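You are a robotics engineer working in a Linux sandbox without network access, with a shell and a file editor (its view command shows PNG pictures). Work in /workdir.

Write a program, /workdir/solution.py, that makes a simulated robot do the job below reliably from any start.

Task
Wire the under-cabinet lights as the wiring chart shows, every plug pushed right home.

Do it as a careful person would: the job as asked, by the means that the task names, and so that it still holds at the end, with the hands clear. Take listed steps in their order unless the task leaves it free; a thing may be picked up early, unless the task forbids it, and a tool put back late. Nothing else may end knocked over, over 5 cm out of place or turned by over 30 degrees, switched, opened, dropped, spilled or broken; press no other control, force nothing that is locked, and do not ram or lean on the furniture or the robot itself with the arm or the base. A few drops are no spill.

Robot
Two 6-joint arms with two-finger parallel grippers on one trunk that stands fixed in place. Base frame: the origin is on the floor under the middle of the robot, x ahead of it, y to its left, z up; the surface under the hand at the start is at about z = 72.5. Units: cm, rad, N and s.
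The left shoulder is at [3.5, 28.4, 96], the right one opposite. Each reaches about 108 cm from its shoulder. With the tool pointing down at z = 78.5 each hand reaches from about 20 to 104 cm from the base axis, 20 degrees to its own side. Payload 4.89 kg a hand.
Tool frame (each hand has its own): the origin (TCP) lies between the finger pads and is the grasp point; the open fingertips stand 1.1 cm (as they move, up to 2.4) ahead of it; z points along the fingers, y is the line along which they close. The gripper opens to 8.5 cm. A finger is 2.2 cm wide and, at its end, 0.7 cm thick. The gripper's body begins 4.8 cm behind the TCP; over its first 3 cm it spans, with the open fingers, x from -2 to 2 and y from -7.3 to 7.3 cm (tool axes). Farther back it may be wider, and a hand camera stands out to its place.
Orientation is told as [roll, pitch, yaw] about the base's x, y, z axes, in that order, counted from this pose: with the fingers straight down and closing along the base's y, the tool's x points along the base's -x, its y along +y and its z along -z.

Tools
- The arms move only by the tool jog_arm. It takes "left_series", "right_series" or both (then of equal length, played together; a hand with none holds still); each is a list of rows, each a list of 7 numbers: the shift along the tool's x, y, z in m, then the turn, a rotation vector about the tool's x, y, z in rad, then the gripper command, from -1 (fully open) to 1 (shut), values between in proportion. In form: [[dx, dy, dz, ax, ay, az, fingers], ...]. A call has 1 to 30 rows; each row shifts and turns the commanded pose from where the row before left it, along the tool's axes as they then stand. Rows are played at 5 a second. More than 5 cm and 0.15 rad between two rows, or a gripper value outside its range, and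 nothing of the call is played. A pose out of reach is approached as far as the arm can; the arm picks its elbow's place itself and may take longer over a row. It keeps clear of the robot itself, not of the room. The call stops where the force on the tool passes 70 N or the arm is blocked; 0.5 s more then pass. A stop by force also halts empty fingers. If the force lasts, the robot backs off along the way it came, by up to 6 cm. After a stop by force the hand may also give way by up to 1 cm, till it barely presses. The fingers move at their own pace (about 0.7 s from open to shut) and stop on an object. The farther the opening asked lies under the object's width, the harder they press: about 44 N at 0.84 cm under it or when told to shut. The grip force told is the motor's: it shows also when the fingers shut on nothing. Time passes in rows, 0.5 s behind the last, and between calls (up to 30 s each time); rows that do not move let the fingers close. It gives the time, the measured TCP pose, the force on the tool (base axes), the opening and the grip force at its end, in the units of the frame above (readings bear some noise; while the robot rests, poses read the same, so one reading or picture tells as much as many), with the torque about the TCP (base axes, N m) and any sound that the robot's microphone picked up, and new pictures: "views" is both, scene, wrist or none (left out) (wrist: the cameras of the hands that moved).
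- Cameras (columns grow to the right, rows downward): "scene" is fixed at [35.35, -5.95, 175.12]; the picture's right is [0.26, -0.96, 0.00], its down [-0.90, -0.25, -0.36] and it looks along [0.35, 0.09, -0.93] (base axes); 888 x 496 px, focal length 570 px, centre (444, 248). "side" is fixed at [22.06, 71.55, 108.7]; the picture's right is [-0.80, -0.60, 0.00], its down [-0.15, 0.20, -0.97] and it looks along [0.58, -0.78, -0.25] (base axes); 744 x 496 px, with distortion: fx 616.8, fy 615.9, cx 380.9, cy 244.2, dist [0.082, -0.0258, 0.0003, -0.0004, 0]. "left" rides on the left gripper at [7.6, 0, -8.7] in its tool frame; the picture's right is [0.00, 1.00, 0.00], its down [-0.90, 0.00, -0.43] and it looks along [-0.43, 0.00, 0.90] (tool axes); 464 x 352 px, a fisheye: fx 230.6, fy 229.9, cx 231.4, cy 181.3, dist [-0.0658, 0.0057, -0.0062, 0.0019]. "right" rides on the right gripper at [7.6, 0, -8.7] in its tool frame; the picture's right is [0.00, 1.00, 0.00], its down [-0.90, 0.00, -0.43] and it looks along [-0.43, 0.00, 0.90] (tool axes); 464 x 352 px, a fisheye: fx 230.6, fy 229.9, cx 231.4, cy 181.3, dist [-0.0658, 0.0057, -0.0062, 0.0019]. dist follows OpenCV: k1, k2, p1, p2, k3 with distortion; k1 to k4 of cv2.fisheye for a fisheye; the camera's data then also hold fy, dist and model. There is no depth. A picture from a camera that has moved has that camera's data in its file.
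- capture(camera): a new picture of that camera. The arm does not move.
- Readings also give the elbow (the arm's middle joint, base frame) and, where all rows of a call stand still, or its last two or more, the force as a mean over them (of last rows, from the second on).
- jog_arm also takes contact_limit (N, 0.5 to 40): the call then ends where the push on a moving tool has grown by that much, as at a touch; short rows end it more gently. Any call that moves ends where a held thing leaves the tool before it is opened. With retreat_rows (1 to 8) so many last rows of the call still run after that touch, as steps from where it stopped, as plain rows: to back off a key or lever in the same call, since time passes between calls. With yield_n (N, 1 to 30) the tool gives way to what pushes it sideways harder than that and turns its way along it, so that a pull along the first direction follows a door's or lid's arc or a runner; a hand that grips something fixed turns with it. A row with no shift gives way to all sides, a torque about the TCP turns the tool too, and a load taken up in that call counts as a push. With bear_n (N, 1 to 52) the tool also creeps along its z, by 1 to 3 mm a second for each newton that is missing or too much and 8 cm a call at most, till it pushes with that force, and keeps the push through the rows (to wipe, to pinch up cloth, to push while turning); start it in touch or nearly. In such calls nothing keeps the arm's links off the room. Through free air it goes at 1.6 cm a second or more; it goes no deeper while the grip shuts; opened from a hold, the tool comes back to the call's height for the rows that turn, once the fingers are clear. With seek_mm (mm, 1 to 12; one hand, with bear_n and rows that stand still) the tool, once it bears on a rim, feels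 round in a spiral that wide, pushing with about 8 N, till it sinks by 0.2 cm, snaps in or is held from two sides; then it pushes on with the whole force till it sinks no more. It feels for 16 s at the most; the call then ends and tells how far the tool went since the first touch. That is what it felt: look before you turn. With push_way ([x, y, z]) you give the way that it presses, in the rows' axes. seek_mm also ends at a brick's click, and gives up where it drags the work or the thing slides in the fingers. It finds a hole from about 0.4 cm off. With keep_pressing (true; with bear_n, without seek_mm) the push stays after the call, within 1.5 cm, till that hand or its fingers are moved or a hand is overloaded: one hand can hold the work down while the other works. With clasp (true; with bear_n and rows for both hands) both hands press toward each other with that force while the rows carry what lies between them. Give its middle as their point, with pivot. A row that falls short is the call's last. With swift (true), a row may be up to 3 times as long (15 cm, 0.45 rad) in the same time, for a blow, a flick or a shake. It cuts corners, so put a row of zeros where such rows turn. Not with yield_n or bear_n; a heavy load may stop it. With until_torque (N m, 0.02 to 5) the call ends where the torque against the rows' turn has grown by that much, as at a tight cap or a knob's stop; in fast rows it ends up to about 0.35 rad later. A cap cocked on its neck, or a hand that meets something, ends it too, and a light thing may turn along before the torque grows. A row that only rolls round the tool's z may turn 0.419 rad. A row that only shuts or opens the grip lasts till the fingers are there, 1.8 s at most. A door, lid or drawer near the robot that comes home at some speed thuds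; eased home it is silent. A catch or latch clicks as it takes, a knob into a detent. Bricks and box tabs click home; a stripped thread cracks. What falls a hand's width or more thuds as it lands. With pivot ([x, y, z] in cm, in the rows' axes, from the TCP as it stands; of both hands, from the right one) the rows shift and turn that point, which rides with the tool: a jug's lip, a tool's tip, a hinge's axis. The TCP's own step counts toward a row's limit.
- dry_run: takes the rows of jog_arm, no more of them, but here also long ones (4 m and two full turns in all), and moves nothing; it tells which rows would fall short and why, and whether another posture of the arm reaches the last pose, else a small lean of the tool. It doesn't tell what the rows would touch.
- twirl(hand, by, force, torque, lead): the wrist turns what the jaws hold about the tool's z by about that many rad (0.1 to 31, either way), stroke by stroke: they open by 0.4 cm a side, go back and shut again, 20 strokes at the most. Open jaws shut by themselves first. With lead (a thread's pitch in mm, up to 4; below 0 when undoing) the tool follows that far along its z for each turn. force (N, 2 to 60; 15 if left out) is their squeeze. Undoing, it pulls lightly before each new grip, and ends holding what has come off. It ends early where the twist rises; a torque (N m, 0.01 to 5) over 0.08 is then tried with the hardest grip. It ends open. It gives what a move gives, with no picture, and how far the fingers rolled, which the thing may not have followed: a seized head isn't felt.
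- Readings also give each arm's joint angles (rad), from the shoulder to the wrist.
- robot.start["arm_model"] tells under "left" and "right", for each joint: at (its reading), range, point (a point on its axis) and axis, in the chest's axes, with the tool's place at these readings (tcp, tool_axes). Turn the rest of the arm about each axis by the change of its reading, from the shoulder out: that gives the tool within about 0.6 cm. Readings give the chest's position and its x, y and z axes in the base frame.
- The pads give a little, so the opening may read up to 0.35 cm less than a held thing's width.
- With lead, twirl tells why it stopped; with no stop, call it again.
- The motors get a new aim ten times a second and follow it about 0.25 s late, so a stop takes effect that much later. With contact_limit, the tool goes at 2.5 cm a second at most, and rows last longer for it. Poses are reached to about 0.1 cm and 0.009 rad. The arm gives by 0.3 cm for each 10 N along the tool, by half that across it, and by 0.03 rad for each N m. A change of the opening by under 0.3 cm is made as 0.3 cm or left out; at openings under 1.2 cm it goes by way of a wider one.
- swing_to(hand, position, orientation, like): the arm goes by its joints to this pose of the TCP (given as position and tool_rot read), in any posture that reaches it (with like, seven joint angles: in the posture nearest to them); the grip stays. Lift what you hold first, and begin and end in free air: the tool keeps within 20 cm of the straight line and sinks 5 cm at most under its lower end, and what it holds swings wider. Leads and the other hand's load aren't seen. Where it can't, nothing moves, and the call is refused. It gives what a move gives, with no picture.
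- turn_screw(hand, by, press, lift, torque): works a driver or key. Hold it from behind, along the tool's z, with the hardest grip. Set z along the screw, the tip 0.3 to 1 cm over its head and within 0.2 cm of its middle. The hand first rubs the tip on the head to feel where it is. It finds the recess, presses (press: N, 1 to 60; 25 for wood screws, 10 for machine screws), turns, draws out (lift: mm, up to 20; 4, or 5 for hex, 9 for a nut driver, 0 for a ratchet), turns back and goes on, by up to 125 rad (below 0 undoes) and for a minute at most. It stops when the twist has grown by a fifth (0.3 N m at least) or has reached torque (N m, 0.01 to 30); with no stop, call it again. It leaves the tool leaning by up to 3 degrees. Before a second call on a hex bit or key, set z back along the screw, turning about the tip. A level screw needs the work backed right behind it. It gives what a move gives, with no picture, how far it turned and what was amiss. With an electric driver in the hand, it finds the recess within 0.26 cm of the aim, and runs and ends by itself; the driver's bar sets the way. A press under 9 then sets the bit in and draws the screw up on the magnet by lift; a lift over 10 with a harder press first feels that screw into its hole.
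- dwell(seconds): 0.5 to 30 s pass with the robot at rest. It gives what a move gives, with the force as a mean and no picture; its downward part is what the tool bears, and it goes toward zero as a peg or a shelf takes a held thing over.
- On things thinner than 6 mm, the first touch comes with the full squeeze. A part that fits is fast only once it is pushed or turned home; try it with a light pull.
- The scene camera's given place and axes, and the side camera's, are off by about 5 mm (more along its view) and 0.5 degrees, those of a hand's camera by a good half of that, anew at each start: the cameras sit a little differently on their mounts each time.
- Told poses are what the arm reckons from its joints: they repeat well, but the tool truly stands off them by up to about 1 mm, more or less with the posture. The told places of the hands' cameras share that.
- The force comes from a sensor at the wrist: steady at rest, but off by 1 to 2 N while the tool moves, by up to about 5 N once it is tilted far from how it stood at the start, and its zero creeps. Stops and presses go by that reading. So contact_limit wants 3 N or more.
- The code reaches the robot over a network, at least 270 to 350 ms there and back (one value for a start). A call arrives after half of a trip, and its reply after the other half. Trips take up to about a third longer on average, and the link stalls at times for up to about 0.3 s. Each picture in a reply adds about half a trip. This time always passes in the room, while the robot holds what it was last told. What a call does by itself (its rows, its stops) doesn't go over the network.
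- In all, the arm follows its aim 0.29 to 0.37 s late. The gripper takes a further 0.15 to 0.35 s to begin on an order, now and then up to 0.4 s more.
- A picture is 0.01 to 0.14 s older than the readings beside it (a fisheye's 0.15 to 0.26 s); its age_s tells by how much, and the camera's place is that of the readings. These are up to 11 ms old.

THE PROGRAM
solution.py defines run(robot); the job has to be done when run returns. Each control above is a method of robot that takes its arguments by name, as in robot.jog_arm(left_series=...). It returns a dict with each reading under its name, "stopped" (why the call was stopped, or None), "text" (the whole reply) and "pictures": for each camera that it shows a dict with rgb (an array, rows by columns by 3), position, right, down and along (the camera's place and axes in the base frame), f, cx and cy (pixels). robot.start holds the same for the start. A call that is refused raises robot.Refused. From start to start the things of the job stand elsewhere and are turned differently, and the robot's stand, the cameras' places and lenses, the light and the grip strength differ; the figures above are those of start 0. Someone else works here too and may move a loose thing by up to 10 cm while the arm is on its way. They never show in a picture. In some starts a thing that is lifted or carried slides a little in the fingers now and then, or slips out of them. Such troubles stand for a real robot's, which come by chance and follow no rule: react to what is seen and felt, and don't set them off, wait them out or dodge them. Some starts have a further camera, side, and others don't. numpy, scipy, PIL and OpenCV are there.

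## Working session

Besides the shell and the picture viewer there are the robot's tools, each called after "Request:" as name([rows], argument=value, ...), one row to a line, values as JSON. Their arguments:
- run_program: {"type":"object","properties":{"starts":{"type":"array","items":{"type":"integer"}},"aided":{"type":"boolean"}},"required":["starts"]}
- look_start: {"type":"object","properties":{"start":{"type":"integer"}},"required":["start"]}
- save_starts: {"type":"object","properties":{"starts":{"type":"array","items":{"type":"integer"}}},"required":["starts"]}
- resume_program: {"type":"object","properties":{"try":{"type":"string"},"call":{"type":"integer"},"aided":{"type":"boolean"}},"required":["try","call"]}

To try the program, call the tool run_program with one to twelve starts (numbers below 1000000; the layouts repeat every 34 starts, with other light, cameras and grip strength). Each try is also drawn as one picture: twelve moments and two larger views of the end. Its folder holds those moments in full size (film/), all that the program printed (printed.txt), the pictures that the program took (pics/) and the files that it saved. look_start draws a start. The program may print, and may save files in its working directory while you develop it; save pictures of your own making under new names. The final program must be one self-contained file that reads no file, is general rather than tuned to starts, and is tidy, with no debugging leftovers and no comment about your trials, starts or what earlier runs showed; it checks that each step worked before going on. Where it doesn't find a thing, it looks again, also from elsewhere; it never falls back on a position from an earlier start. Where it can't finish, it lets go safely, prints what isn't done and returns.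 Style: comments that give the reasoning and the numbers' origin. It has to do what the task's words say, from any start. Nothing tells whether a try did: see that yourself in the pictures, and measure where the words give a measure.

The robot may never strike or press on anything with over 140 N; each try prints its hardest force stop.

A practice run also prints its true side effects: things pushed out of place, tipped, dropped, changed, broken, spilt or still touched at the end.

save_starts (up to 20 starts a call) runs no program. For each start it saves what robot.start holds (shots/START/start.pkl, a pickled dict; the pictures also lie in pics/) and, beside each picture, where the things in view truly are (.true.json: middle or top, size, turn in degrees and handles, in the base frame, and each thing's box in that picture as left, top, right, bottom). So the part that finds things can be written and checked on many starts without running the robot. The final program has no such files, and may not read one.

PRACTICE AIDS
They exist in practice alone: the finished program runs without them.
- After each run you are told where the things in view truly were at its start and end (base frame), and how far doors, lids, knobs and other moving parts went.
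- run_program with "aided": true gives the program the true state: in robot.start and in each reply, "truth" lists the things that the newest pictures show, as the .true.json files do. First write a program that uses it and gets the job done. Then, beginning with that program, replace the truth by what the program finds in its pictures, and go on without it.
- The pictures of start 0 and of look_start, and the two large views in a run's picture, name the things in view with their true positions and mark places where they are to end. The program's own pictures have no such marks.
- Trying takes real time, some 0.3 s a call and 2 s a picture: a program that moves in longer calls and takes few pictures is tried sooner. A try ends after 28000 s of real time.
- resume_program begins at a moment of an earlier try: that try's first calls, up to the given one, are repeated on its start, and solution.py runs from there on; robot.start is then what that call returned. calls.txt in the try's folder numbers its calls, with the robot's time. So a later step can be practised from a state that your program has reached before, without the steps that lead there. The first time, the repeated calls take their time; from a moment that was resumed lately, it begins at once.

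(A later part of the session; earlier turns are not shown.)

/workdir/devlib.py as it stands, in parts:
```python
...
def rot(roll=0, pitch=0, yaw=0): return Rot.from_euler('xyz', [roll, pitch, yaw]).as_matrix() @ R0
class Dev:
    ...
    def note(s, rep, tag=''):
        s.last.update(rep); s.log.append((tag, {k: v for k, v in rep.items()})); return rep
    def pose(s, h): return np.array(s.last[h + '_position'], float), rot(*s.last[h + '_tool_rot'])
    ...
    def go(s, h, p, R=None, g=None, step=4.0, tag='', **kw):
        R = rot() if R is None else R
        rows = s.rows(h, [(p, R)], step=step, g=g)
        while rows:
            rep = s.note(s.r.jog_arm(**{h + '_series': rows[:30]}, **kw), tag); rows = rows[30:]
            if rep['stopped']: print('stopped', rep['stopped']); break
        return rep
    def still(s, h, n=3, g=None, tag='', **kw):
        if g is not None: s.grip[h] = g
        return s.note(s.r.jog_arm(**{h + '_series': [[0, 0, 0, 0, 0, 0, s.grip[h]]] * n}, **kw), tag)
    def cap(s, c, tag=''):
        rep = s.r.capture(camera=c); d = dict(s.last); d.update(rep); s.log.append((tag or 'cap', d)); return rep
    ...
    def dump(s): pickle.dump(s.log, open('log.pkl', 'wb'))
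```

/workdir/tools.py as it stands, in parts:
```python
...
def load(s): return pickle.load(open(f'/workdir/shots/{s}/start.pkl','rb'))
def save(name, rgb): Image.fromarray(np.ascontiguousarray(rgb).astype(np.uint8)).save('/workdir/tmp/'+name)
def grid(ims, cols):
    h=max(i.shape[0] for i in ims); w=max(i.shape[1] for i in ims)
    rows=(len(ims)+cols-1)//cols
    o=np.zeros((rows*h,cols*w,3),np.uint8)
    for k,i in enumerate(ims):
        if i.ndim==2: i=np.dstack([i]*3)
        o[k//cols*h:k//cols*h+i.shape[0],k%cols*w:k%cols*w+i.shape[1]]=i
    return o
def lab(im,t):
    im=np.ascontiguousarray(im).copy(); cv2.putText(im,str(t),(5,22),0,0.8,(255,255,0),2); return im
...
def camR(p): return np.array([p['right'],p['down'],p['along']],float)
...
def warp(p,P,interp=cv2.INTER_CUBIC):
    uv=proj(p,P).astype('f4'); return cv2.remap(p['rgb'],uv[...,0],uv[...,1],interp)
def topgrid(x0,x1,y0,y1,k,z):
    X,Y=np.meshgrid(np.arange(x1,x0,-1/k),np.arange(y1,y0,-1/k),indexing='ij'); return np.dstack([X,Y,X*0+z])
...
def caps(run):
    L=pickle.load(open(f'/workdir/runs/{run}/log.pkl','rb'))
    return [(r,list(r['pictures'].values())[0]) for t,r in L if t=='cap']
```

```bash
cd /workdir; cat $(ls -d runs/* | tail -1)/printed.txt | cut -c1-170
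```

```text
-- -0.22 0.1 0.3 [73.3, -25.6, 73.1]
stopped stopped in row 5 (right hand): the force on the tool changed by as much as was asked; the commanded pose now lies on the row's line, as far along as the tool got
grip [72.64, -25.76, 75.12] [0.0, -0.223, 0.248] F [-0.09, 0.31, 0.42] T [-0.07, 0.0, -0.02] 1.24 | [73.3, -25.7, 73.1] 14.0 90 [72.5, 73.8] 
up [72.66, -25.79, 77.72] [0.0, -0.223, 0.248] F [-0.09, 0.31, 0.42] T [-0.02, -0.05, -0.02] 1.24 | [73.4, -25.7, 75.7] 14.0 90 [75.1, 76.4] 
up [77.64, -28.79, 79.09] [0.0, -0.223, 0.241] F [-0.09, 0.31, 0.42] T [-0.03, -0.07, -0.02] 1.24 | [78.3, -28.7, 77.1] 14.0 90 [76.5, 77.8] 
-- -0.22 0 0.3 [73.4, -25.7, 73.1]
stopped stopped in row 5 (right hand): the force on the tool changed by as much as was asked; the commanded pose now lies on the row's line, as far along as the tool got
grip [72.8, -25.83, 75.08] [-0.003, -0.227, 0.279] F [-0.46, 0.05, 0.96] T [-0.03, -0.04, 0.0] 1.24 | [73.5, -25.7, 73.1] 16.0 90 [72.5, 73.8] 
up [72.74, -25.96, 77.59] [0.0, -0.218, 0.277] F [-0.46, 0.05, 0.96] T [-0.05, -0.06, -0.02] 1.24 | [73.4, -25.8, 75.6] 16.0 90 [74.9, 76.3] 
up [77.72, -28.79, 78.99] [0.0, -0.218, 0.279] F [-0.46, 0.05, 0.96] T [-0.03, -0.16, -0.03] 1.24 | [78.3, -28.7, 77.0] 16.0 90 [76.4, 77.7] 
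-- -0.12 0.03 0.3 [73.4, -25.7, 73.1]
stopped stopped in row 6 (right hand): the force on the tool changed by as much as was asked; the commanded pose now lies on the row's line, as far along as the tool got
grip [72.95, -25.89, 75.02] [-0.007, -0.118, 0.316] F [-0.24, 0.22, 1.01] T [-0.01, -0.1, 0.01] 1.24 | [73.5, -25.8, 73.1] 18.0 90 [72.5, 73.8] 
up [72.87, -25.9, 77.59] [0.004, -0.12, 0.314] F [-0.24, 0.22, 1.01] T [0.04, -0.11, -0.01] 1.24 | [73.4, -25.8, 75.7] 18.0 90 [75.0, 76.3] 
up [77.91, -28.76, 78.96] [0.004, -0.12, 0.314] F [-0.24, 0.22, 1.01] T [0.03, -0.15, -0.02] 1.24 | [78.4, -28.7, 77.1] 18.0 90 [76.4, 77.7] 
-- 0 0.1 0.3 [73.5, -25.8, 73.1]
stopped stopped in row 8 (right hand): the force on the tool changed by as much as was asked; the commanded pose now lies on the row's line, as far along as the tool got
grip [73.28, -25.96, 74.98] [0.0, -0.005, 0.333] F [-0.07, -0.02, -0.34] T [0.04, 0.02, 0.0] 1.24 | [73.5, -26.0, 73.1] 19.0 90 [72.5, 73.8] 
up [73.15, -25.88, 77.5] [0.002, 0.003, 0.325] F [-0.07, -0.02, -0.34] T [0.0, -0.05, 0.0] 1.24 | [73.4, -25.9, 75.7] 18.0 90 [75.0, 76.3] 
up [78.22, -28.85, 78.96] [-0.009, -0.002, 0.333] F [-0.07, -0.02, -0.34] T [0.01, -0.01, 0.0] 1.24 | [78.5, -28.9, 77.1] 19.0 90 [76.5, 77.8] 
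-- 0 0.03 0 [73.5, -25.9, 73.1]
stopped stopped in row 8 (right hand): the force on the tool changed by as much as was asked; the commanded pose now lies on the row's line, as far along as the tool got
grip [73.5, -25.9, 74.91] [0.004, -0.004, 0.345] F [-0.15, -0.9, 0.43] T [0.07, -0.07, 0.0] 1.24 | [73.6, -26.0, 73.1] 19.0 90 [72.5, 73.8] 
up [73.48, -25.87, 77.45] [0.007, 0.005, 0.345] F [-0.15, -0.9, 0.43] T [0.08, -0.16, 0.01] 1.24 | [73.5, -25.9, 75.7] 19.0 89 [75.0, 76.4] 
up [78.57, -28.95, 78.91] [-0.003, 0.0, 0.354] F [-0.15, -0.9, 0.43] T [0.01, -0.09, 0.0] 1.24 | [78.6, -29.0, 77.1] 20.0 90 [76.5, 77.8] 
-- -0.22 0.1 0.3 [73.6, -26.0, 73.1]
stopped stopped in row 5 (right hand): the force on the tool changed by as much as was asked; the commanded pose now lies on the row's line, as far along as the tool got
grip [72.93, -26.23, 75.13] [-0.003, -0.217, 0.365] F [-0.97, -0.12, -0.09] T [-0.05, -0.18, -0.01] 1.24 | [73.6, -26.1, 73.1] 20.0 90 [72.5, 73.8] 
up [73.08, -26.34, 77.75] [0.005, -0.218, 0.363] F [-0.97, -0.12, -0.09] T [0.01, -0.05, 0.0] 1.24 | [73.7, -26.1, 75.7] 20.0 90 [75.1, 76.4] 
up [77.92, -29.12, 79.14] [-0.005, -0.222, 0.365] F [-0.97, -0.12, -0.09] T [0.04, -0.04, 0.02] 1.24 | [78.6, -29.0, 77.1] 20.0 90 [76.5, 77.8] 
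pre [79.79, -30.89, 77.75] [0.002, -0.213, -0.002] F [-0.97, -0.12, -0.09] T [-0.13, -0.15, -0.05] 1.24 | [80.5, -31.0, 75.7] 0.0 90 [75.1, 76.4] 
0 [79.99, -30.9, 77.75] [0.002, -0.213, -0.002] F [-0.85, 0.45, -0.68] T [-0.06, -0.12, -0.02] 1.24 | [80.7, -31.0, 75.7] 0.0 90 [75.1, 76.4] 
1 [80.14, -30.9, 77.76] [0.002, -0.213, -0.002] F [-2.41, 0.22, -0.22] T [-0.1, -0.12, -0.04] 1.24 | [80.8, -31.0, 75.8] 0.0 88 [75.1, 76.5] 
2 [80.24, -30.9, 77.8] [0.002, -0.209, -0.002] F [-5.55, 0.15, 0.06] T [-0.1, -0.03, -0.05] 1.24 | [81.0, -31.0, 75.8] -1.0 88 [75.1, 76.5] 
3 [80.36, -30.89, 77.79] [0.002, -0.207, -0.002] F [-7.95, -0.28, 0.47] T [-0.17, 0.11, -0.06] 1.24 | [81.0, -31.0, 75.8] -1.0 88 [75.1, 76.5] 
4 [80.5, -30.89, 77.8] [0.002, -0.204, -0.002] F [-12.1, -0.75, 0.92] T [-0.13, 0.05, -0.04] 1.24 | [81.2, -31.0, 75.8] -1.0 88 [75.0, 76.5] 
5 [80.59, -30.89, 77.84] [0.0, -0.201, -0.003] F [-15.79, -1.23, 1.31] T [-0.13, 0.11, -0.07] 1.24 | [81.2, -31.0, 75.8] -1.0 88 [75.0, 76.5] 
6 [80.68, -30.88, 77.82] [0.0, -0.199, -0.005] F [-19.37, -1.54, 1.71] T [-0.14, 0.17, -0.07] 1.24 | [81.3, -31.0, 75.7] -1.0 89 [75.0, 76.5] 
7 [80.92, -30.87, 77.77] [0.002, -0.199, -0.003] F [-16.71, 0.28, 0.66] T [-0.12, 0.23, -0.02] 1.24 | [81.4, -31.0, 75.6] 0.0 93 [74.8, 76.4] 
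8 [80.99, -30.89, 77.75] [0.002, -0.194, -0.004] F [-21.6, 0.33, 2.33] T [-0.08, 0.29, -0.03] 1.24 | [81.4, -31.0, 75.6] 0.0 94 [74.8, 76.4] 
9 [81.13, -30.89, 77.79] [0.0, -0.192, -0.004] F [-22.61, -1.52, 2.86] T [-0.18, 0.3, -0.05] 1.24 | [81.4, -31.0, 75.5] 0.0 95 [74.7, 76.4] 
10 [81.26, -30.91, 77.83] [0.002, -0.188, -0.003] F [-26.06, -0.34, 4.51] T [-0.12, 0.44, -0.03] 1.24 | [81.4, -31.0, 75.5] 0.0 95 [74.7, 76.4] 
11 [81.46, -30.89, 77.91] [0.0, -0.188, 0.0] F [-27.18, -0.6, 5.15] T [-0.02, 0.43, 0.05] 1.2 | [81.4, -31.0, 75.5] 0.0 95 [74.7, 76.4] 
168.70621013641357
```

```bash
cd /workdir; cat devlib.py > solution.py; cat >> solution.py <<'E'
def G(gap): return 1-2*gap/8.5
def run(robot):
    d = Dev(robot); t0=time.time(); h='right'; d.grip[h]=G(2.6); d.grip['left']=-1
    def near(p):
        T=d.cap(h,'sc')['truth']; T=T['things'] if isinstance(T,dict) else T
        return min([t for t in T if t['name']=='white plug'],key=lambda t:np.linalg.norm(np.array(t['centre'])-p))
    def tell(tag):
        p,R=d.pose(h); t=near(p-[0,0,2]); L=d.last
        print(tag,L[h+'_position'],L[h+'_tool_rot'],'F',L[h+'_force'],L[h+'_finger_gap'],L[h+'_grasp_force'],'|',t['centre'],t['yaw']+90,t['tilt'],L.pop('heard',''))
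    def push(n,step=.002):
        for i in range(n):
            d.note(robot.jog_arm(right_series=[[-step,0,0,0,0,0,d.grip[h]]]+[[0,0,0,0,0,0,d.grip[h]]]*1)); tell(i)
            if abs(d.last[h+'_force'][0])>52: break
    def pick():
        t=near(d.pose(h)[0]-[0,0,5]); a=np.radians(t['yaw']+90); R=rot(yaw=a)
        p=np.array([*t['centre'][:2],74.97])-.3*np.array([np.cos(a),np.sin(a),0])
        d.go(h,p+[0,0,4],R,g=G(2.6)); d.go(h,p,R,step=1.5)
        d.still(h,4,g=1); tell('grip'); z=d.pose(h)[0][2]
        d.go(h,p+[0,0,4],R,step=1.5); return z
    p,R=d.pose(h); d.go(h,p+[0,0,3],R)
    z=pick(); p=np.array([83-2.55,-30.92,z+2.6])
    d.go(h,p+[-1.5,0,0]); d.go(h,p+[-.2,0,0]); tell('pre'); push(12)
    d.still(h,3,g=G(2.6)); d.go(h,[81.3,-30.92,76.6]); d.still(h,4,g=1); tell('deep'); push(7,.0015)
    d.still(h,3,g=G(2.6)); d.go(h,[73,-20,84]); d.go(h,[71,-16,80])
    z=pick(); p=np.array([83-2.55,-7.42,z+2.6])
    d.go(h,p+[-1.5,0,2]); d.go(h,p+[-1.5,0,0]); d.go(h,p+[-.2,0,0]); tell('pre'); push(4)
    d.still(h,3,g=G(2.6)); tell('open'); d.go(h,[78.4,-7.42,p[2]-.3]); d.still(h,4,g=1); tell('tail'); push(12)
    d.still(h,3,g=G(2.6)); tell('open'); p,R=d.pose(h); d.go(h,p+[0,0,5])
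    d.dump(); print(time.time()-t0)
E
```

```text
(no output)
```

Request:
resume_program(try="runs/005_start2", call=53, aided=true)

```text
start 2: the program ran to its end; ended at 193 s after 105 calls; force stops 0; side effects: none; picture: runs/007_start2/film.png
truly, at the start (base frame, cm): black lead middle [68.5, 22.1, 72.8]; black plug middle [77.8, 23.1, 73.1], turned -103.0 degrees; black plug middle [76.4, 17.3, 73.1], turned -103.0 degrees; red lead middle [66.6, 12.3, 72.7]; red plug middle [76.2, 12.3, 73.1], turned -108.0 degrees; red plug middle [74.3, 6.6, 73.1], turned -108.0 degrees; white lead middle [61.0, -4.4, 72.7]; white plug middle [72.1, -0.2, 73.1], turned -94.0 degrees; white plug middle [71.4, -10.2, 73.1], turned -94.0 degrees; white lead middle [61.7, -23.5, 72.7]; white plug middle [70.8, -16.0, 73.1], turned -76.0 degrees; white plug middle [73.3, -25.6, 73.1], turned -76.0 degrees; white lead middle [61.8, -24.9, 72.8]; white plug middle [73.4, -19.7, 73.1], turned -89.0 degrees; white plug middle [71.8, -30.1, 73.1], turned -87.0 degrees
truly, at the end (base frame, cm): black lead middle [68.5, 22.1, 72.8]; black plug middle [77.8, 23.1, 73.1], turned -103.0 degrees; black plug middle [76.4, 17.3, 73.1], turned -103.0 degrees; red lead middle [66.6, 12.3, 72.7]; red plug middle [76.2, 12.3, 73.1], turned -108.0 degrees; red plug middle [74.3, 6.6, 73.1], turned -108.0 degrees; white lead middle [61.0, -4.4, 72.7]; white plug middle [72.1, -0.2, 73.1], turned -94.0 degrees; white plug middle [71.4, -10.2, 73.1], turned -94.0 degrees; white lead middle [72.5, -19.3, 73.8]; white plug middle [81.7, -7.5, 75.7], turned -90.0 degrees; white plug middle [81.7, -30.9, 75.7], turned -93.0 degrees; white lead middle [74.1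, -25.8, 74.4]; white plug middle [81.7, -11.1, 75.7], turned -90.0 degrees; white plug middle [81.7, -40.5, 75.7], turned -91.0 degrees; wiring chart middle [108.1, -3.4, 85.8], turned -85.0 degrees
1.6, 11.1] 1.24 31.8 | [81.7, -31.0, 75.7] 0.0 90 
5 [81.89, -30.91, 77.04] [0.0, 0.0, 0.004] F [-41.3, -1.7, 12.0] 1.24 31.6 | [81.7, -31.0, 75.7] 0.0 90 
6 [81.89, -30.91, 77.04] [0.0, 0.0, 0.004] F [-44.9, -2.8, 12.4] 1.24 31.6 | [81.7, -31.0, 75.7] 0.0 90 
grip [70.7, -15.97, 75.04] [0.002, 0.0, 0.517] F [-0.3, -0.1, -0.3] 1.24 31.6 | [71.0, -15.8, 73.1] 29.0 90 
pre [80.2, -7.43, 77.65] [0.004, -0.004, 0.002] F [-0.9, -0.7, -0.2] 1.24 32.0 | [80.6, -7.5, 75.7] 0.0 90 
0 [80.39, -7.44, 77.62] [0.005, -0.004, 0.002] F [-0.8, 0.0, -1.4] 1.24 31.6 | [80.8, -7.5, 75.7] 0.0 90 
1 [80.56, -7.41, 77.61] [0.004, -0.002, 0.0] F [-3.6, -0.8, 0.1] 1.24 31.5 | [81.0, -7.5, 75.7] 0.0 90 
2 [80.72, -7.4, 77.59] [0.004, 0.0, 0.0] F [-5.6, -1.5, 0.0] 1.24 31.8 | [81.1, -7.5, 75.7] 0.0 90 
3 [80.81, -7.4, 77.6] [0.004, 0.002, 0.0] F [-8.2, -2.1, 0.4] 1.24 31.6 | [81.2, -7.5, 75.7] 0.0 90 
open [80.81, -7.4, 77.6] [0.003, 0.004, 0.0] F [-0.8, -0.7, -0.7] 2.6 0.0 | [81.2, -7.5, 75.7] 0.0 90 
tail [78.61, -7.46, 77.36] [-0.006, -0.007, 0.0] F [-0.1, -0.9, -0.5] 0.8 31.6 | [81.2, -7.5, 75.7] 1.0 90 
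0 [78.62, -7.45, 77.37] [-0.005, -0.003, -0.002] F [-7.0, -0.8, 0.6] 0.8 32.3 | [81.2, -7.5, 75.7] 1.0 90 
1 [78.73, -7.41, 77.3] [-0.007, 0.0, -0.002] F [-10.0, -1.7, 0.1] 0.8 31.5 | [81.3, -7.5, 75.7] 0.0 91 
2 [78.88, -7.38, 77.25] [-0.007, 0.002, -0.002] F [-10.1, -1.9, -0.5] 0.8 32.1 | [81.5, -7.5, 75.6] 0.0 92 
3 [79.07, -7.39, 77.27] [-0.005, 0.001, 0.0] F [-10.3, -0.7, 0.2] 0.8 32.1 | [81.6, -7.5, 75.6] 0.0 92 snap
4 [79.14, -7.37, 77.26] [-0.005, 0.007, 0.0] F [-15.7, -0.9, 1.1] 0.8 32.0 | [81.7, -7.5, 75.6] 0.0 92 
5 [79.15, -7.36, 77.28] [-0.007, 0.012, 0.0] F [-21.7, -2.1, 2.0] 0.8 31.8 | [81.7, -7.5, 75.7] 0.0 92 
6 [79.16, -7.35, 77.29] [-0.007, 0.017, 0.0] F [-27.8, -2.8, 3.5] 0.8 31.5 | [81.7, -7.5, 75.7] -1.0 91 
7 [79.21, -7.37, 77.3] [-0.009, 0.023, 0.002] F [-32.8, -4.2, 4.1] 0.84 32.4 | [81.7, -7.5, 75.7] -1.0 91 
8 [79.35, -7.34, 77.27] [-0.009, 0.023, 0.0] F [-34.3, -4.4, 4.6] 0.88 31.3 | [81.7, -7.5, 75.7] -1.0 91 
9 [79.38, -7.34, 77.28] [-0.01, 0.028, 0.0] F [-40.0, -5.3, 5.8] 0.88 32.1 | [81.7, -7.5, 75.7] -1.0 91 
10 [79.39, -7.35, 77.27] [-0.009, 0.03, 0.002] F [-43.1, -4.5, 6.8] 0.88 31.7 | [81.7, -7.5, 75.7] -1.0 91 
11 [79.42, -7.35, 77.27] [-0.01, 0.035, 0.001] F [-49.2, -5.5, 8.1] 0.88 32.0 | [81.7, -7.5, 75.7] -1.0 91 
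open [79.41, -7.36, 77.28] [-0.01, 0.033, 0.002] F [-0.6, -0.2, -0.5] 2.56 0.1 | [81.7, -7.5, 75.7] 0.0 91 
146.1004159450531
```

```bash
cd /workdir; cat $(ls -d runs/* | tail -1)/printed.txt | cut -c1-130 | head -31
```

```text
grip [73.02, -25.69, 75.01] [-0.005, 0.0, 0.248] F [-0.3, 0.0, -0.2] 1.24 31.2 | [73.4, -25.7, 73.1] 14.0 90 
pre [80.23, -30.91, 77.61] [-0.003, -0.002, 0.0] F [-0.2, -0.2, -0.7] 1.24 32.1 | [80.6, -31.0, 75.7] 0.0 90 
0 [80.41, -30.91, 77.57] [-0.002, -0.004, 0.0] F [-0.3, 0.0, -1.6] 1.24 32.3 | [80.8, -31.0, 75.7] 0.0 90 
1 [80.53, -30.9, 77.57] [-0.002, 0.001, 0.0] F [-3.1, 0.1, -2.1] 1.24 31.3 | [80.9, -31.0, 75.7] 0.0 90 
2 [80.64, -30.88, 77.59] [-0.003, 0.003, 0.0] F [-6.2, -0.4, -1.6] 1.24 32.6 | [81.0, -31.0, 75.7] 0.0 90 
3 [80.77, -30.87, 77.58] [-0.003, 0.003, -0.002] F [-9.3, -0.7, 0.6] 1.24 31.5 | [81.1, -31.0, 75.7] 0.0 90 
4 [80.86, -30.9, 77.6] [-0.004, 0.007, -0.002] F [-12.9, -0.8, 1.1] 1.24 32.0 | [81.2, -31.0, 75.7] 0.0 90 
5 [80.96, -30.89, 77.6] [-0.004, 0.012, -0.002] F [-18.4, -1.4, 2.2] 1.24 32.0 | [81.3, -31.0, 75.7] 0.0 89 
6 [81.22, -30.91, 77.59] [-0.004, 0.009, -0.002] F [-15.2, -2.7, 1.2] 1.24 31.8 | [81.5, -31.0, 75.7] 0.0 89 
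7 [81.35, -30.91, 77.59] [-0.004, 0.011, -0.002] F [-15.7, -1.9, 1.6] 1.24 31.6 | [81.7, -31.0, 75.7] 0.0 89 snap
8 [81.4, -30.91, 77.59] [-0.005, 0.014, 0.0] F [-21.9, -2.8, 3.5] 1.24 31.4 | [81.7, -31.0, 75.7] 0.0 89 
9 [81.45, -30.92, 77.55] [-0.003, 0.019, 0.001] F [-26.0, -0.9, 2.3] 1.24 30.8 | [81.7, -31.0, 75.7] 0.0 90 
10 [81.63, -30.9, 77.54] [-0.005, 0.023, 0.002] F [-26.8, -2.8, 2.2] 1.24 31.8 | [81.7, -31.0, 75.7] 0.0 90 
11 [81.78, -30.91, 77.53] [-0.003, 0.025, 0.002] F [-26.7, -1.7, 2.5] 1.24 31.3 | [81.7, -31.0, 75.7] 0.0 90 
deep [81.8, -30.91, 77.07] [0.002, -0.024, 0.004] F [-12.3, -0.6, 7.5] 1.24 32.2 | [81.7, -31.0, 75.7] 0.0 90 
0 [81.8, -30.9, 77.07] [0.002, -0.024, 0.004] F [-16.2, -1.9, 8.9] 1.24 31.8 | [81.7, -31.0, 75.7] 0.0 90 
1 [81.81, -30.9, 77.07] [0.0, -0.021, 0.003] F [-22.9, -2.4, 10.2] 1.24 32.1 | [81.7, -31.0, 75.7] 0.0 90 
2 [81.81, -30.9, 77.07] [0.0, -0.019, 0.003] F [-26.5, -2.8, 10.7] 1.24 31.6 | [81.7, -31.0, 75.7] 0.0 90 
3 [81.84, -30.9, 77.06] [-0.002, -0.009, 0.003] F [-31.5, -3.0, 12.2] 1.24 31.3 | [81.7, -31.0, 75.7] 0.0 90 
4 [81.84, -30.9, 77.06] [0.0, -0.007, 0.003] F [-34.4, -1.6, 11.1] 1.24 31.8 | [81.7, -31.0, 75.7] 0.0 90 
5 [81.89, -30.91, 77.04] [0.0, 0.0, 0.004] F [-41.3, -1.7, 12.0] 1.24 31.6 | [81.7, -31.0, 75.7] 0.0 90 
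6 [81.89, -30.91, 77.04] [0.0, 0.0, 0.004] F [-44.9, -2.8, 12.4] 1.24 31.6 | [81.7, -31.0, 75.7] 0.0 90 
grip [70.7, -15.97, 75.04] [0.002, 0.0, 0.517] F [-0.3, -0.1, -0.3] 1.24 31.6 | [71.0, -15.8, 73.1] 29.0 90 
pre [80.2, -7.43, 77.65] [0.004, -0.004, 0.002] F [-0.9, -0.7, -0.2] 1.24 32.0 | [80.6, -7.5, 75.7] 0.0 90 
0 [80.39, -7.44, 77.62] [0.005, -0.004, 0.002] F [-0.8, 0.0, -1.4] 1.24 31.6 | [80.8, -7.5, 75.7] 0.0 90 
1 [80.56, -7.41, 77.61] [0.004, -0.002, 0.0] F [-3.6, -0.8, 0.1] 1.24 31.5 | [81.0, -7.5, 75.7] 0.0 90 
2 [80.72, -7.4, 77.59] [0.004, 0.0, 0.0] F [-5.6, -1.5, 0.0] 1.24 31.8 | [81.1, -7.5, 75.7] 0.0 90 
3 [80.81, -7.4, 77.6] [0.004, 0.002, 0.0] F [-8.2, -2.1, 0.4] 1.24 31.6 | [81.2, -7.5, 75.7] 0.0 90 
open [80.81, -7.4, 77.6] [0.003, 0.004, 0.0] F [-0.8, -0.7, -0.7] 2.6 0.0 | [81.2, -7.5, 75.7] 0.0 90 
tail [78.61, -7.46, 77.36] [-0.006, -0.007, 0.0] F [-0.1, -0.9, -0.5] 0.8 31.6 | [81.2, -7.5, 75.7] 1.0 90 
0 [78.62, -7.45, 77.37] [-0.005, -0.003, -0.002] F [-7.0, -0.8, 0.6] 0.8 32.3 | [81.2, -7.5, 75.7] 1.0 90 
```

```bash
cd /workdir; cat > m.py <<'E'
from tools import *
C=caps('003_start2')
def fix(p,c):
    c=np.array(c);q=dict(p); R=camR(p); q['position']=p['position']+c[:3]@R; R2=Rot.from_rotvec(c[3:]).as_matrix().T@R
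    q['right'],q['down'],q['along']=R2; return q
cr=[0.0152,-0.046,-0.1694,-0.005,0.0018,-0.0003]; cl=[-0.0789,-0.2226,-0.2568,-0.0052,0.003,0.0019]
ims=[]
for z in (74.5,77.0,77.8):
    G=topgrid(81,96,-48+.4,32+.4,20,z)
    for i,c in ((0,cr),(12,cl)):
        im=warp(fix(C[i][1],c),G)
        for k in range(0,81,5): im[-8:,min(k*20+40,1599)]=(255,0,0)
        for k in range(0,16,1): im[min(k*20,299),:6]=(255,0,0)
        ims.append(lab(im,z)[40:])
save('a.png',grid(ims[:2]+ims[4:],1))
E
python3 m.py
```

```text
(no output)
```

View /workdir/tmp/a.png

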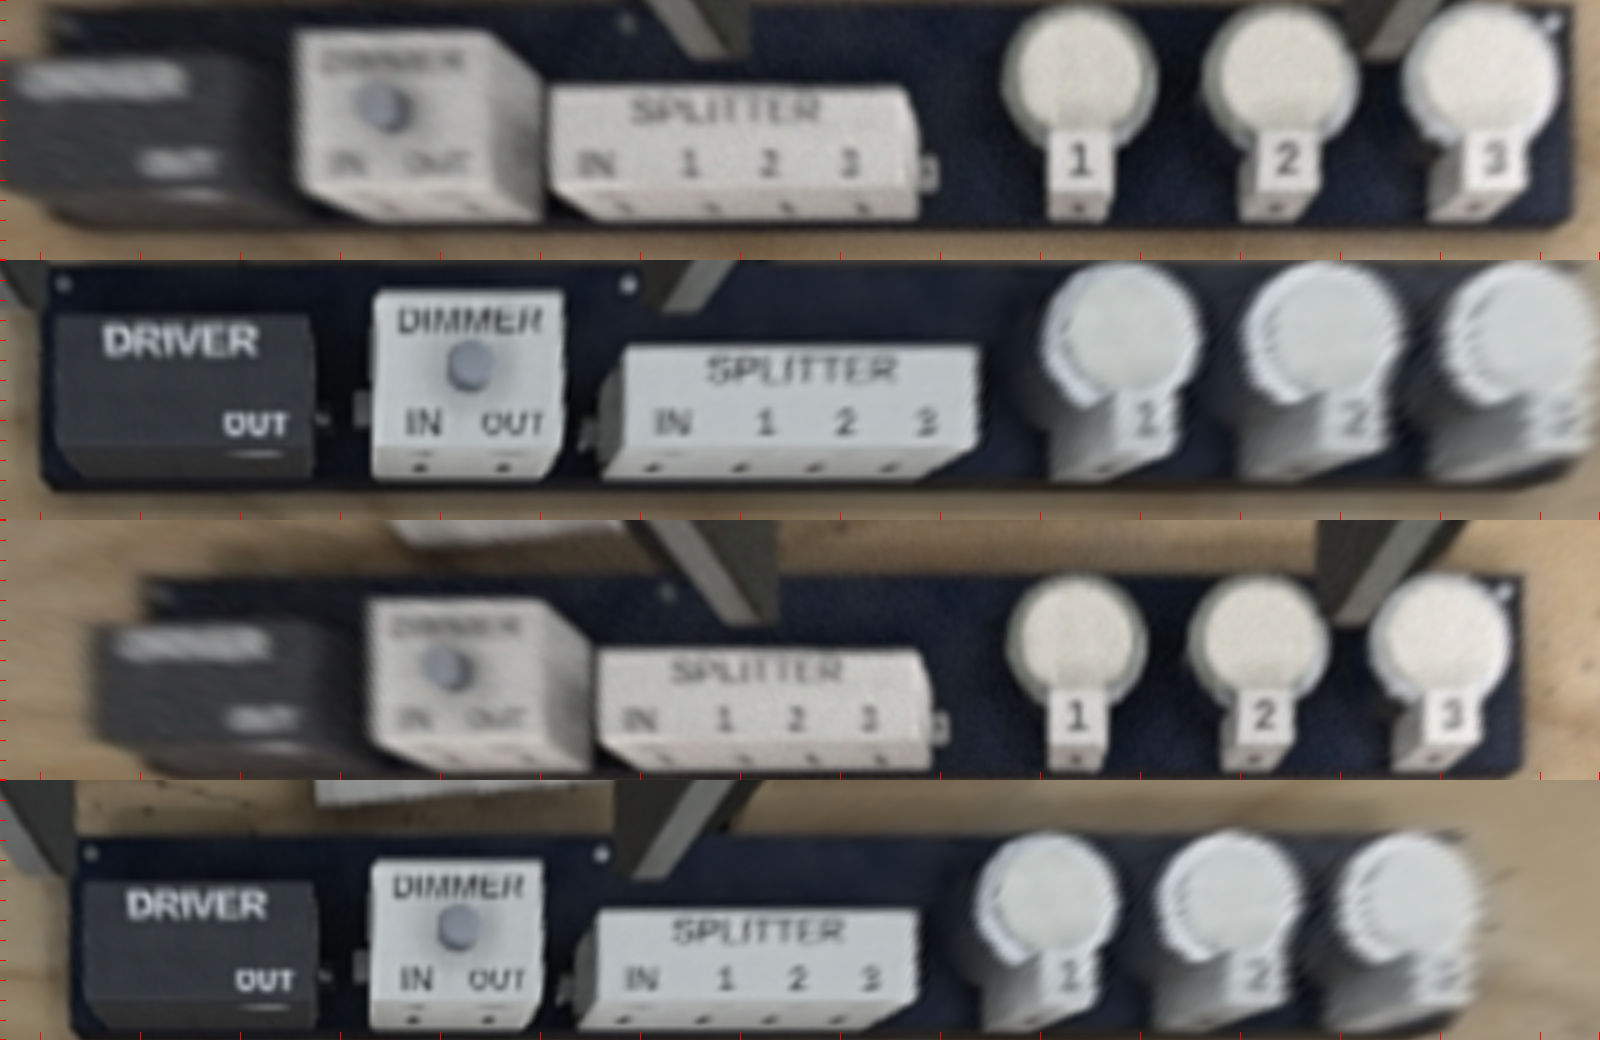

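```bash
cd /workdir; df -h . | tail -1; mkdir -p src; cat > src/a_head.py <<'E'
"""Wire the under-cabinet lights: five leads, ten plugs, each pushed home into its socket.

The hand cameras find the rail and are calibrated on its socket holes. Then, plug by plug: look
at the bench, trace every cord to learn which plugs belong together, choose a plug that can be
gripped, and push it in until it snaps. Lengths are in cm, angles in rad, forces in N.
"""
import itertools
from dataclasses import dataclass

import cv2
import numpy as np
from scipy import ndimage
from scipy.optimize import least_squares
from scipy.spatial.transform import Rotation

# The rail, in its own frame: the origin is on the bench under the splitter's IN socket, x points
# into the sockets, y to the left. Measured by triangulation in hand-camera pictures.
SOCKET_NAMES = ["DRIVER OUT", "DIMMER IN", "DIMMER OUT", "SPLITTER IN", "SPLITTER 1",
                "SPLITTER 2", "SPLITTER 3", "LIGHT 1", "LIGHT 2", "LIGHT 3"]
SOCKET_Y = np.array([18.8, 11.2, 7.2, 0.0, -4.2, -7.8, -11.4, -21.8, -31.3, -40.8])
SOCKET_HEIGHT = 3.25
RAIL_ENDS = (-46.6, 30.0)
RAIL_DEPTH = 10.8
BENCH_Z = 72.5                  # given with the task; the calibration refines it

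# The wiring chart: colour, left socket, right socket.
CHART = [("black", 0, 1), ("red", 2, 3), ("white", 4, 7), ("white", 5, 8), ("white", 6, 9)]
COLOURS = ("black", "red", "white")
MATE = {s: t for _, a, b in CHART for s, t in ((a, b), (b, a))}
SOCKET_COLOUR = {s: colour for colour, a, b in CHART for s in (a, b)}

# A plug, along its axis from its middle, measured in the same pictures: the metal barrel's tip,
# the body's front and its rear shoulder, and the end of the tapered tail.
TIP, FRONT, SHOULDER, TAIL = 2.25, 1.3, -1.25, -2.25
PLUG_RADIUS, CORD_RADIUS = 0.65, 0.2

# The hand. Nearly shut fingertips stand 2.43 ahead of the TCP (felt on the bench).
HANDS = ("left", "right")
SIDE = {"left": 1.0, "right": -1.0}
FINGER_REACH, FINGER_HALF_WIDTH = 2.43, 1.1
OPEN = 2.6                      # clears a plug by 0.65 a side and fits between sockets 3.6 apart
TOOL_DOWN = np.diag([-1.0, 1.0, -1.0])
CAMERA_MOUNT = np.array([7.6, 0.0, -8.7])


class GiveUp(Exception):
    """The job can't be carried on."""


def heading(yaw):
    """Level unit vector(s) of a yaw."""
    yaw = np.asarray(yaw, float)
    return np.stack([np.cos(yaw), np.sin(yaw), np.zeros_like(yaw)], -1)


def wrap(angle):
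    return (angle + np.pi) % (2 * np.pi) - np.pi


def up(height):
    return np.array([0.0, 0.0, height])


def tool_axes(angles):
    return Rotation.from_euler("xyz", angles).as_matrix() @ TOOL_DOWN


def pose(position, yaw=0.0, pitch=0.0):
    """A TCP pose as [x, y, z, roll, pitch, yaw]."""
    return np.array([*position, 0.0, pitch, yaw])


def shifted(tcp_pose, shift):
    return tcp_pose + np.r_[shift, 0.0, 0.0, 0.0]


@dataclass
class Rail:
    origin: np.ndarray
    yaw: float

    def point(self, x, y, z=0.0):
        """Base-frame place(s) of rail coordinates."""
        x, y, z = (np.asarray(c, float)[..., None] for c in np.broadcast_arrays(x, y, z))
        return self.origin + x * heading(self.yaw) + y * heading(self.yaw + np.pi / 2) + z * up(1)

    def local(self, points):
        axes = np.array([heading(self.yaw), heading(self.yaw + np.pi / 2), up(1)])
        return (np.asarray(points) - self.origin) @ axes.T

    def socket(self, index):
        return self.point(0.0, SOCKET_Y[index], SOCKET_HEIGHT)


E
cat > src/b_arms.py <<'E'
# ------------------------------------------------------------------------------------------------
# Arms
# ------------------------------------------------------------------------------------------------

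class Arms:
    """Moves the hands to absolute poses.

    jog_arm steps from the commanded pose, which differs from the measured one under load, so
    the commanded pose is kept here.
    """

    def __init__(self, robot):
        self.robot = robot
        self.reading = dict(robot.start)
        self.aim = {hand: self.measured(hand) for hand in HANDS}
        self.gap = {hand: OPEN for hand in HANDS}
        self.sounds = []
        chest = np.array(robot.start["chest position"])
        self.pivot = {hand: chest + robot.start["arm_model"][hand]["point"][0] for hand in HANDS}

    def measured(self, hand):
        return np.r_[self.reading[hand + "_position"], self.reading[hand + "_tool_rot"]]

    def force(self, hand):
        return np.array(self.reading[hand + "_force"])

    def opening(self, hand):
        return self.reading[hand + "_finger_gap"]

    def spare_reach(self, hand, tcp_pose):
        """By how much the arm could still stretch at this pose; below 0 it is out of reach.

        From robot.start["arm_model"]: upper arm and forearm make 81.7, the wrist stands 13.4
        beside their plane and has links of 10 and, up to the TCP, 24.2. The last joint turns
        3.05 either way, of which 2.6 is used.
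        """
        along = tool_axes(tcp_pose[3:])[:, 2]
        wrist = tcp_pose[:3] - 24.2 * along - self.pivot[hand]
        bearing = np.arctan2(wrist[1], wrist[0])
        bearing += SIDE[hand] * np.arcsin(min(1.0, 13.4 / np.hypot(*wrist[:2])))
        if abs(tcp_pose[5] - bearing) > 2.6:
            return -1.0
        across = heading(bearing + np.pi / 2)
        link = np.cross(along, across)
        forearm_end = wrist - (wrist @ across) * across - 10.0 * link / np.linalg.norm(link)
        return 81.7 - np.linalg.norm(forearm_end)

    def _call(self, paths, **options):
        """Plays up to 30 poses for each hand; a hand with fewer waits at its last."""
        count = max(len(path) for path in paths.values())
        paths = {hand: [self.aim[hand], *path] for hand, path in paths.items()}
        series = {}
        for hand, path in paths.items():
            path += [path[-1]] * (count + 1 - len(path))
            fingers = 1.0 - 2.0 * self.gap[hand] / 8.5
            rows = []
            for a, b in zip(path, path[1:]):
                back = tool_axes(a[3:]).T
                turn = Rotation.from_matrix(back @ tool_axes(b[3:])).as_rotvec()
                rows.append(np.r_[back @ (b - a)[:3] / 100, turn, fingers].tolist())
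            series[hand + "_series"] = rows
        reply = self.robot.jog_arm(**series, **options)
        self.reading.update(reply)
        self.sounds.append(str(reply.get("heard", "")))
        for hand, path in paths.items():
            self.aim[hand] = self._aim_after(hand, path, reply["stopped"])
        return reply["stopped"]

    def _aim_after(self, hand, path, stopped):
        if not stopped:
            return path[-1]
        now = self.measured(hand)
        if "row's line" not in stopped:
            return now
        # A touch leaves the command on the path, as far along as the tool got.
        dense = np.concatenate([np.linspace(a, b, 50) for a, b in zip(path, path[1:])])
        return dense[np.argmin(np.linalg.norm((dense - now) * [1, 1, 1, 10, 10, 10], axis=1))]

    def move(self, goals, step=4.5, settle=0, **options):
        """Moves hands together along straight legs through their goal poses.

        step is the longest row, and settle the number of still rows at the end. Returns why the
        move was stopped, or None.
        """
        paths = {}
        for hand, poses in goals.items():
            path = [self.aim[hand]]
            for goal in poses:
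                leg = goal - path[-1]
                rows = max(np.linalg.norm(leg[:3]) / step, np.abs(leg[3:]).sum() / 0.14, 1)
                path += list(np.linspace(path[-1], goal, int(np.ceil(rows)) + 1)[1:])
            paths[hand] = path[1:] + [path[-1]] * settle
        for first in range(0, max(len(path) for path in paths.values()), 30):
            stopped = self._call({hand: path[first:first + 30] for hand, path in paths.items()
                                  if len(path) > first}, **options)
            if stopped:
                return stopped
        return None

    def go(self, hand, *poses, **options):
        return self.move({hand: poses}, **options)

    def hold(self, hand, rows=3, **options):
        return self._call({hand: [self.aim[hand]] * rows}, **options)

    def grip(self, hand, gap):
        """Sets the fingers and waits for them. Returns the opening they came to."""
        self.gap[hand] = gap
        self.hold(hand, 4)
        return self.opening(hand)

    def trimmed(self, hand, tcp_pose):
        """The command that brings the measured pose, not just the aim, to tcp_pose nearby."""
        return tcp_pose + self.aim[hand] - self.measured(hand)

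    def heard(self, sound):
        """Whether the sound has been heard since self.sounds was last cleared."""
        return any(sound in text for text in self.sounds)

    def picture(self, hand):
        return self.robot.capture(camera=hand)["pictures"][hand]


E
cat > src/c_view.py <<'E'
# ------------------------------------------------------------------------------------------------
# Hand cameras and the rail
# ------------------------------------------------------------------------------------------------

class Lens:
    """A hand camera's fisheye, at the told pose corrected by the error of its mount."""

    def __init__(self, picture, mount_error):
        told = np.array([picture["right"], picture["down"], picture["along"]], float)
        self.position = np.asarray(picture["position"], float) + mount_error[:3] @ told
        self.axes = Rotation.from_rotvec(mount_error[3:]).as_matrix().T @ told
        self.focal = np.array([picture["f"], picture["fy"]])
        self.centre = np.array([picture["cx"], picture["cy"]])
        self.dist = np.asarray(picture["dist"], float)

    def project(self, points):
        q = (points - self.position) @ self.axes.T
        radius = np.maximum(np.hypot(q[..., 0], q[..., 1]), 1e-9)
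        angle = np.minimum(np.arctan2(radius, q[..., 2]), 1.3)
        bent = angle * np.polyval([*self.dist[::-1], 1.0], angle ** 2)
        return q[..., :2] * (bent / radius)[..., None] * self.focal + self.centre


class View(Lens):
    """A picture, with a mask of the pixels that show the room and not the lens rim or the hand."""

    # Convex parts of one finger at the opening OPEN, as (x, y, z) in the tool frame: the finger
    # and the linkage behind it. Fitted to the hand's outline in the pictures.
    HAND_PARTS = ([(1.2, 1.1, 2.6), (1.2, 2.3, 2.6), (1.2, 3.0, 0.8), (1.2, 3.0, -2.0),
                   (1.2, 1.0, -2.0), (-1.2, 1.1, 2.6)],
                  [(2.0, 0.9, -1.2), (2.0, 3.2, -1.2), (2.0, 6.6, -4.6), (2.0, 6.0, -7.0),
                   (2.0, 0.0, -7.0), (2.0, 0.0, -4.0)])

    def __init__(self, picture, mount_error, tcp_pose):
        super().__init__(picture, mount_error)
        self.picture = picture
        self.rgb = picture["rgb"].astype(np.float32)
        rows, columns = np.indices(self.rgb.shape[:2])
        off_axis = np.hypot(columns - self.centre[0], rows - self.centre[1]) / self.focal[0]
        self.clear = (off_axis < 0.97).astype(np.uint8)
        for part, side in itertools.product(self.HAND_PARTS, (1, -1)):
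            corners = tcp_pose[:3] + (np.array(part) * [1, side, 1]) @ tool_axes(tcp_pose[3:]).T
            outline = cv2.convexHull(self.project(corners).round().astype(np.int32))
            cv2.fillConvexPoly(self.clear, outline, 0)

    def warp(self, grid):
        """The colours at a 2-D grid of points, and where they can be trusted."""
        pixels = self.project(grid).astype(np.float32)
        colours = cv2.remap(self.rgb, pixels, None, cv2.INTER_CUBIC,
                            borderMode=cv2.BORDER_REPLICATE)
        return colours, cv2.remap(self.clear, pixels, None, cv2.INTER_NEAREST) > 0


def rail_template(x, y):
    """The rail's brightness from above: bench 0, dark plate -1, white parts 1."""
    plate = (x > 0) & (x < RAIL_DEPTH) & (y > RAIL_ENDS[0]) & (y < RAIL_ENDS[1])
    white = ((y > 5.0) & (y < 13.4) & (x < 7.0)) | ((y > -13.7) & (y < 2.1) & (x < 4.5))
    for light in SOCKET_Y[7:]:
        white |= (np.hypot(x - 6.0, y - light) < 3.5) | ((abs(y - light) < 1.35) & (x < 3.0))
    return np.where(plate, np.where(white, 1.0, -1.0), 0.0).astype(np.float32)


def find_rail(views):
    """Matches the rail's pattern in a plan of the bench. Returns the rail and the correlation."""
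    cell = 0.5
    x, y = np.meshgrid(np.arange(45, 125, cell), np.arange(-90, 90, cell), indexing="ij")
    grid = np.dstack([x, y, np.full_like(x, BENCH_Z + 4.0)])  # between plate and housing tops
    total, weights = np.zeros(x.shape), np.full(x.shape, 1e-12)
    for view in views:
        colours, seen = view.warp(grid)
        grey = colours.mean(2)
        weight = seen / np.linalg.norm(grid - view.position, axis=2) ** 4
        total += weight * np.clip(grey / np.median(grey[seen]) - 1.0, -0.7, 0.4)
        weights += weight
    plan = (total / weights).astype(np.float32)
    u, v = np.meshgrid(np.arange(-16, 24, cell), np.arange(-52, 36, cell), indexing="ij")
    best = (-1.0, None)
    for yaw in np.radians(np.arange(-20, 21, 1.0)):
        cos, sin = np.cos(yaw), np.sin(yaw)
        along, across = cos * u + sin * v, cos * v - sin * u
        window = ((along > -2.0) & (along < RAIL_DEPTH + 1.0)).astype(np.float32)
        match = cv2.matchTemplate(plan, rail_template(along, across), cv2.TM_CCOEFF_NORMED,
                                  mask=window)
        match = np.nan_to_num(match, nan=0.0, posinf=0.0, neginf=0.0)
        at = np.unravel_index(match.argmax(), match.shape)
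        if match[at] > best[0]:
            best = (match[at], Rail(np.array([x[at] - u[0, 0], y[at] - v[0, 0], BENCH_Z]), yaw))
    return best[1], best[0]


def find_holes(view, rail, slack):
    """Pixels of the socket holes in a view, by socket, looked for within slack of their places.

    The holes are dark discs 0.6 wide in the white fronts. The picture is laid onto the plane of
    the fronts, where they are round, and the row of holes is matched as a whole so that the
    lettering above them isn't taken for one. The driver's is too dark to measure.
    """
    cell = 0.05
    span = np.arange(-round((slack + 0.8) / cell), round((slack + 0.8) / cell) + 1) * cell
    dy, dz = np.meshgrid(span, span)
    patches = {}
    for index in range(1, len(SOCKET_Y)):
        sight = rail.socket(index) - view.position
        distance = np.linalg.norm(sight)
        if distance > 24 or sight @ heading(rail.yaw) < 0.35 * distance:
            continue                                        # too small or too foreshortened
        grid = rail.point(0.0, SOCKET_Y[index] + dy, SOCKET_HEIGHT + dz)
        colours, seen = view.warp(grid)
        grey = colours.mean(2)
        # A hole is darker than the darkest part of a ring round it.
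        ring = np.min([ndimage.shift(grey, 0.7 / cell * heading(a)[:2], order=0, mode="nearest")
                       for a in np.arange(8) * np.pi / 4], axis=0)
        depth = (ring - cv2.GaussianBlur(grey, (0, 0), 0.12 / cell)) / (grey.max() + 1.0)
        usable = ndimage.minimum_filter(seen, round(1.2 / cell))
        patches[index] = (grid, grey, np.where(usable, np.maximum(depth, 0.0), 0.0))
    if not patches:
        return {}
    votes = sum(cv2.GaussianBlur(depth, (0, 0), 0.2 / cell) for _, _, depth in patches.values())
    at = np.argmax(votes * (np.maximum(abs(dy), abs(dz)) <= slack))
    near = np.hypot(dy - dy.flat[at], dz - dz.flat[at]) < 0.5
    holes = {}
    for index, (grid, grey, depth) in patches.items():
        peak = np.argmax(depth * near)
        if depth.flat[peak] < 0.2:
            continue
        disc = np.hypot(dy - dy.flat[peak], dz - dz.flat[peak]) < 0.6
        dark = np.maximum(0.6 * np.percentile(grey[disc], 70) + 0.4 * grey.flat[peak] - grey, 0)
        holes[index] = view.project(np.average(grid[disc], axis=0, weights=dark[disc]))
    return holes


def fit_rail(sightings, rail):
    """Fits the rail's pose and one camera's mount error to (picture, holes) sightings.

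    Returns both and each hole's miss in pixels. The priors are the task's: a hand camera is off
    by about 0.3 cm and 0.005 rad. Hole centres are good to about 0.2 pixels.
    """
    def misses(v):
        trial = Rail(v[:3], v[3])
        return np.array([Lens(picture, v[4:]).project(trial.socket(index)) - pixel
                         for picture, holes in sightings for index, pixel in holes.items()])

    def residuals(v):
        return np.r_[misses(v).ravel() / 0.2, v[4:7] / 0.3, v[7:] / 0.005, (v[2] - BENCH_Z) / 0.1]

    start = np.r_[rail.origin, rail.yaw, np.zeros(6)]
    v = least_squares(residuals, start, loss="soft_l1", f_scale=1.5, x_scale="jac").x
    return Rail(v[:3], v[3]), v[4:], np.linalg.norm(misses(v), axis=1)


E
cat src/a_head.py src/b_arms.py src/c_view.py > part.py; cat > t1.py <<'E'
from tools import *
import part as S, time
from part import *
L=caps('003_start2')
# finger mask check at gap 2.6 and rail finder on start pictures
ims=[]
for run,i,h in (('003_start2',3,'right'),('003_start2',15,'left')):
    r,p=caps(run)[i]; v=View(p,np.zeros(6),np.r_[r[h+'_position'],r[h+'_tool_rot']])
    im=p['rgb'].copy(); e=cv2.morphologyEx(v.clear,cv2.MORPH_GRADIENT,np.ones((2,2))); im[e>0]=(255,0,0); ims.append(cv2.resize(im[::-1,::-1],None,fx=1.6,fy=1.6))
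save('a.png',grid(ims,2))
for s in range(34):
    st=load(s); t=time.time()
    vs=[View(st['pictures'][h],np.zeros(6),np.r_[st[h+'_position'],st[h+'_tool_rot']]) for h in HANDS]
    rail,sc=find_rail(vs); print(s,rail.origin[:2],round(np.degrees(rail.yaw)),'%.2f'%sc,end=' | ')
print(time.time()-t)
E
python3 t1.py
```

```text
/dev/vda        252G  1.8G   80G   3% /
0 [83.  5.] -1 0.49 | 1 [83.5 10.5] -2 0.56 | 2 [83.5  0.5] -1 0.64 | 3 [81. -6.] 3 0.40 | 4 [88.   5.5] -1 0.36 | 5 [88. -5.] -1 0.50 | 6 [ 72.5 -32. ] 14 0.30 | 7 [84.  0.] -2 0.49 | 8 [91.5  7. ] 20 0.34 | 9 [89.  16.5] -2 0.47 | 10 [81.  15.5] 3 0.44 | 11 [87.   5.5] 0 0.51 | 12 [87.5  0. ] 0 0.48 | 13 [86. 10.] 2 0.41 | 14 [86.5  4.5] 3 0.47 | 15 [82.5 15.5] 0 0.51 | 16 [86.5  4.5] 3 0.48 | 17 [83.5 15.5] -1 0.54 | 18 [84.  0.] -2 0.53 | 19 [91.5  5.5] 20 0.34 | 20 [85.5  4.5] 3 0.30 | 21 [82.  5.] 2 0.58 | 22 [83.  15.5] -1 0.46 | 23 [83.5  5. ] -2 0.54 | 24 [88. 11.] 0 0.43 | 25 [71.  31.5] -10 0.29 | 26 [81.5 -0.5] 2 0.49 | 27 [84. -4.] -1 0.43 | 28 [83.5 15. ] -1 0.52 | 29 [86.5  5.5] 2 0.54 | 30 [83.5 11. ] -2 0.42 | 31 [72.5 -5. ] -16 0.32 | 32 [82.5 10. ] 0 0.47 | 33 [89. -5.] -1 0.62 | 0.2657155990600586
```

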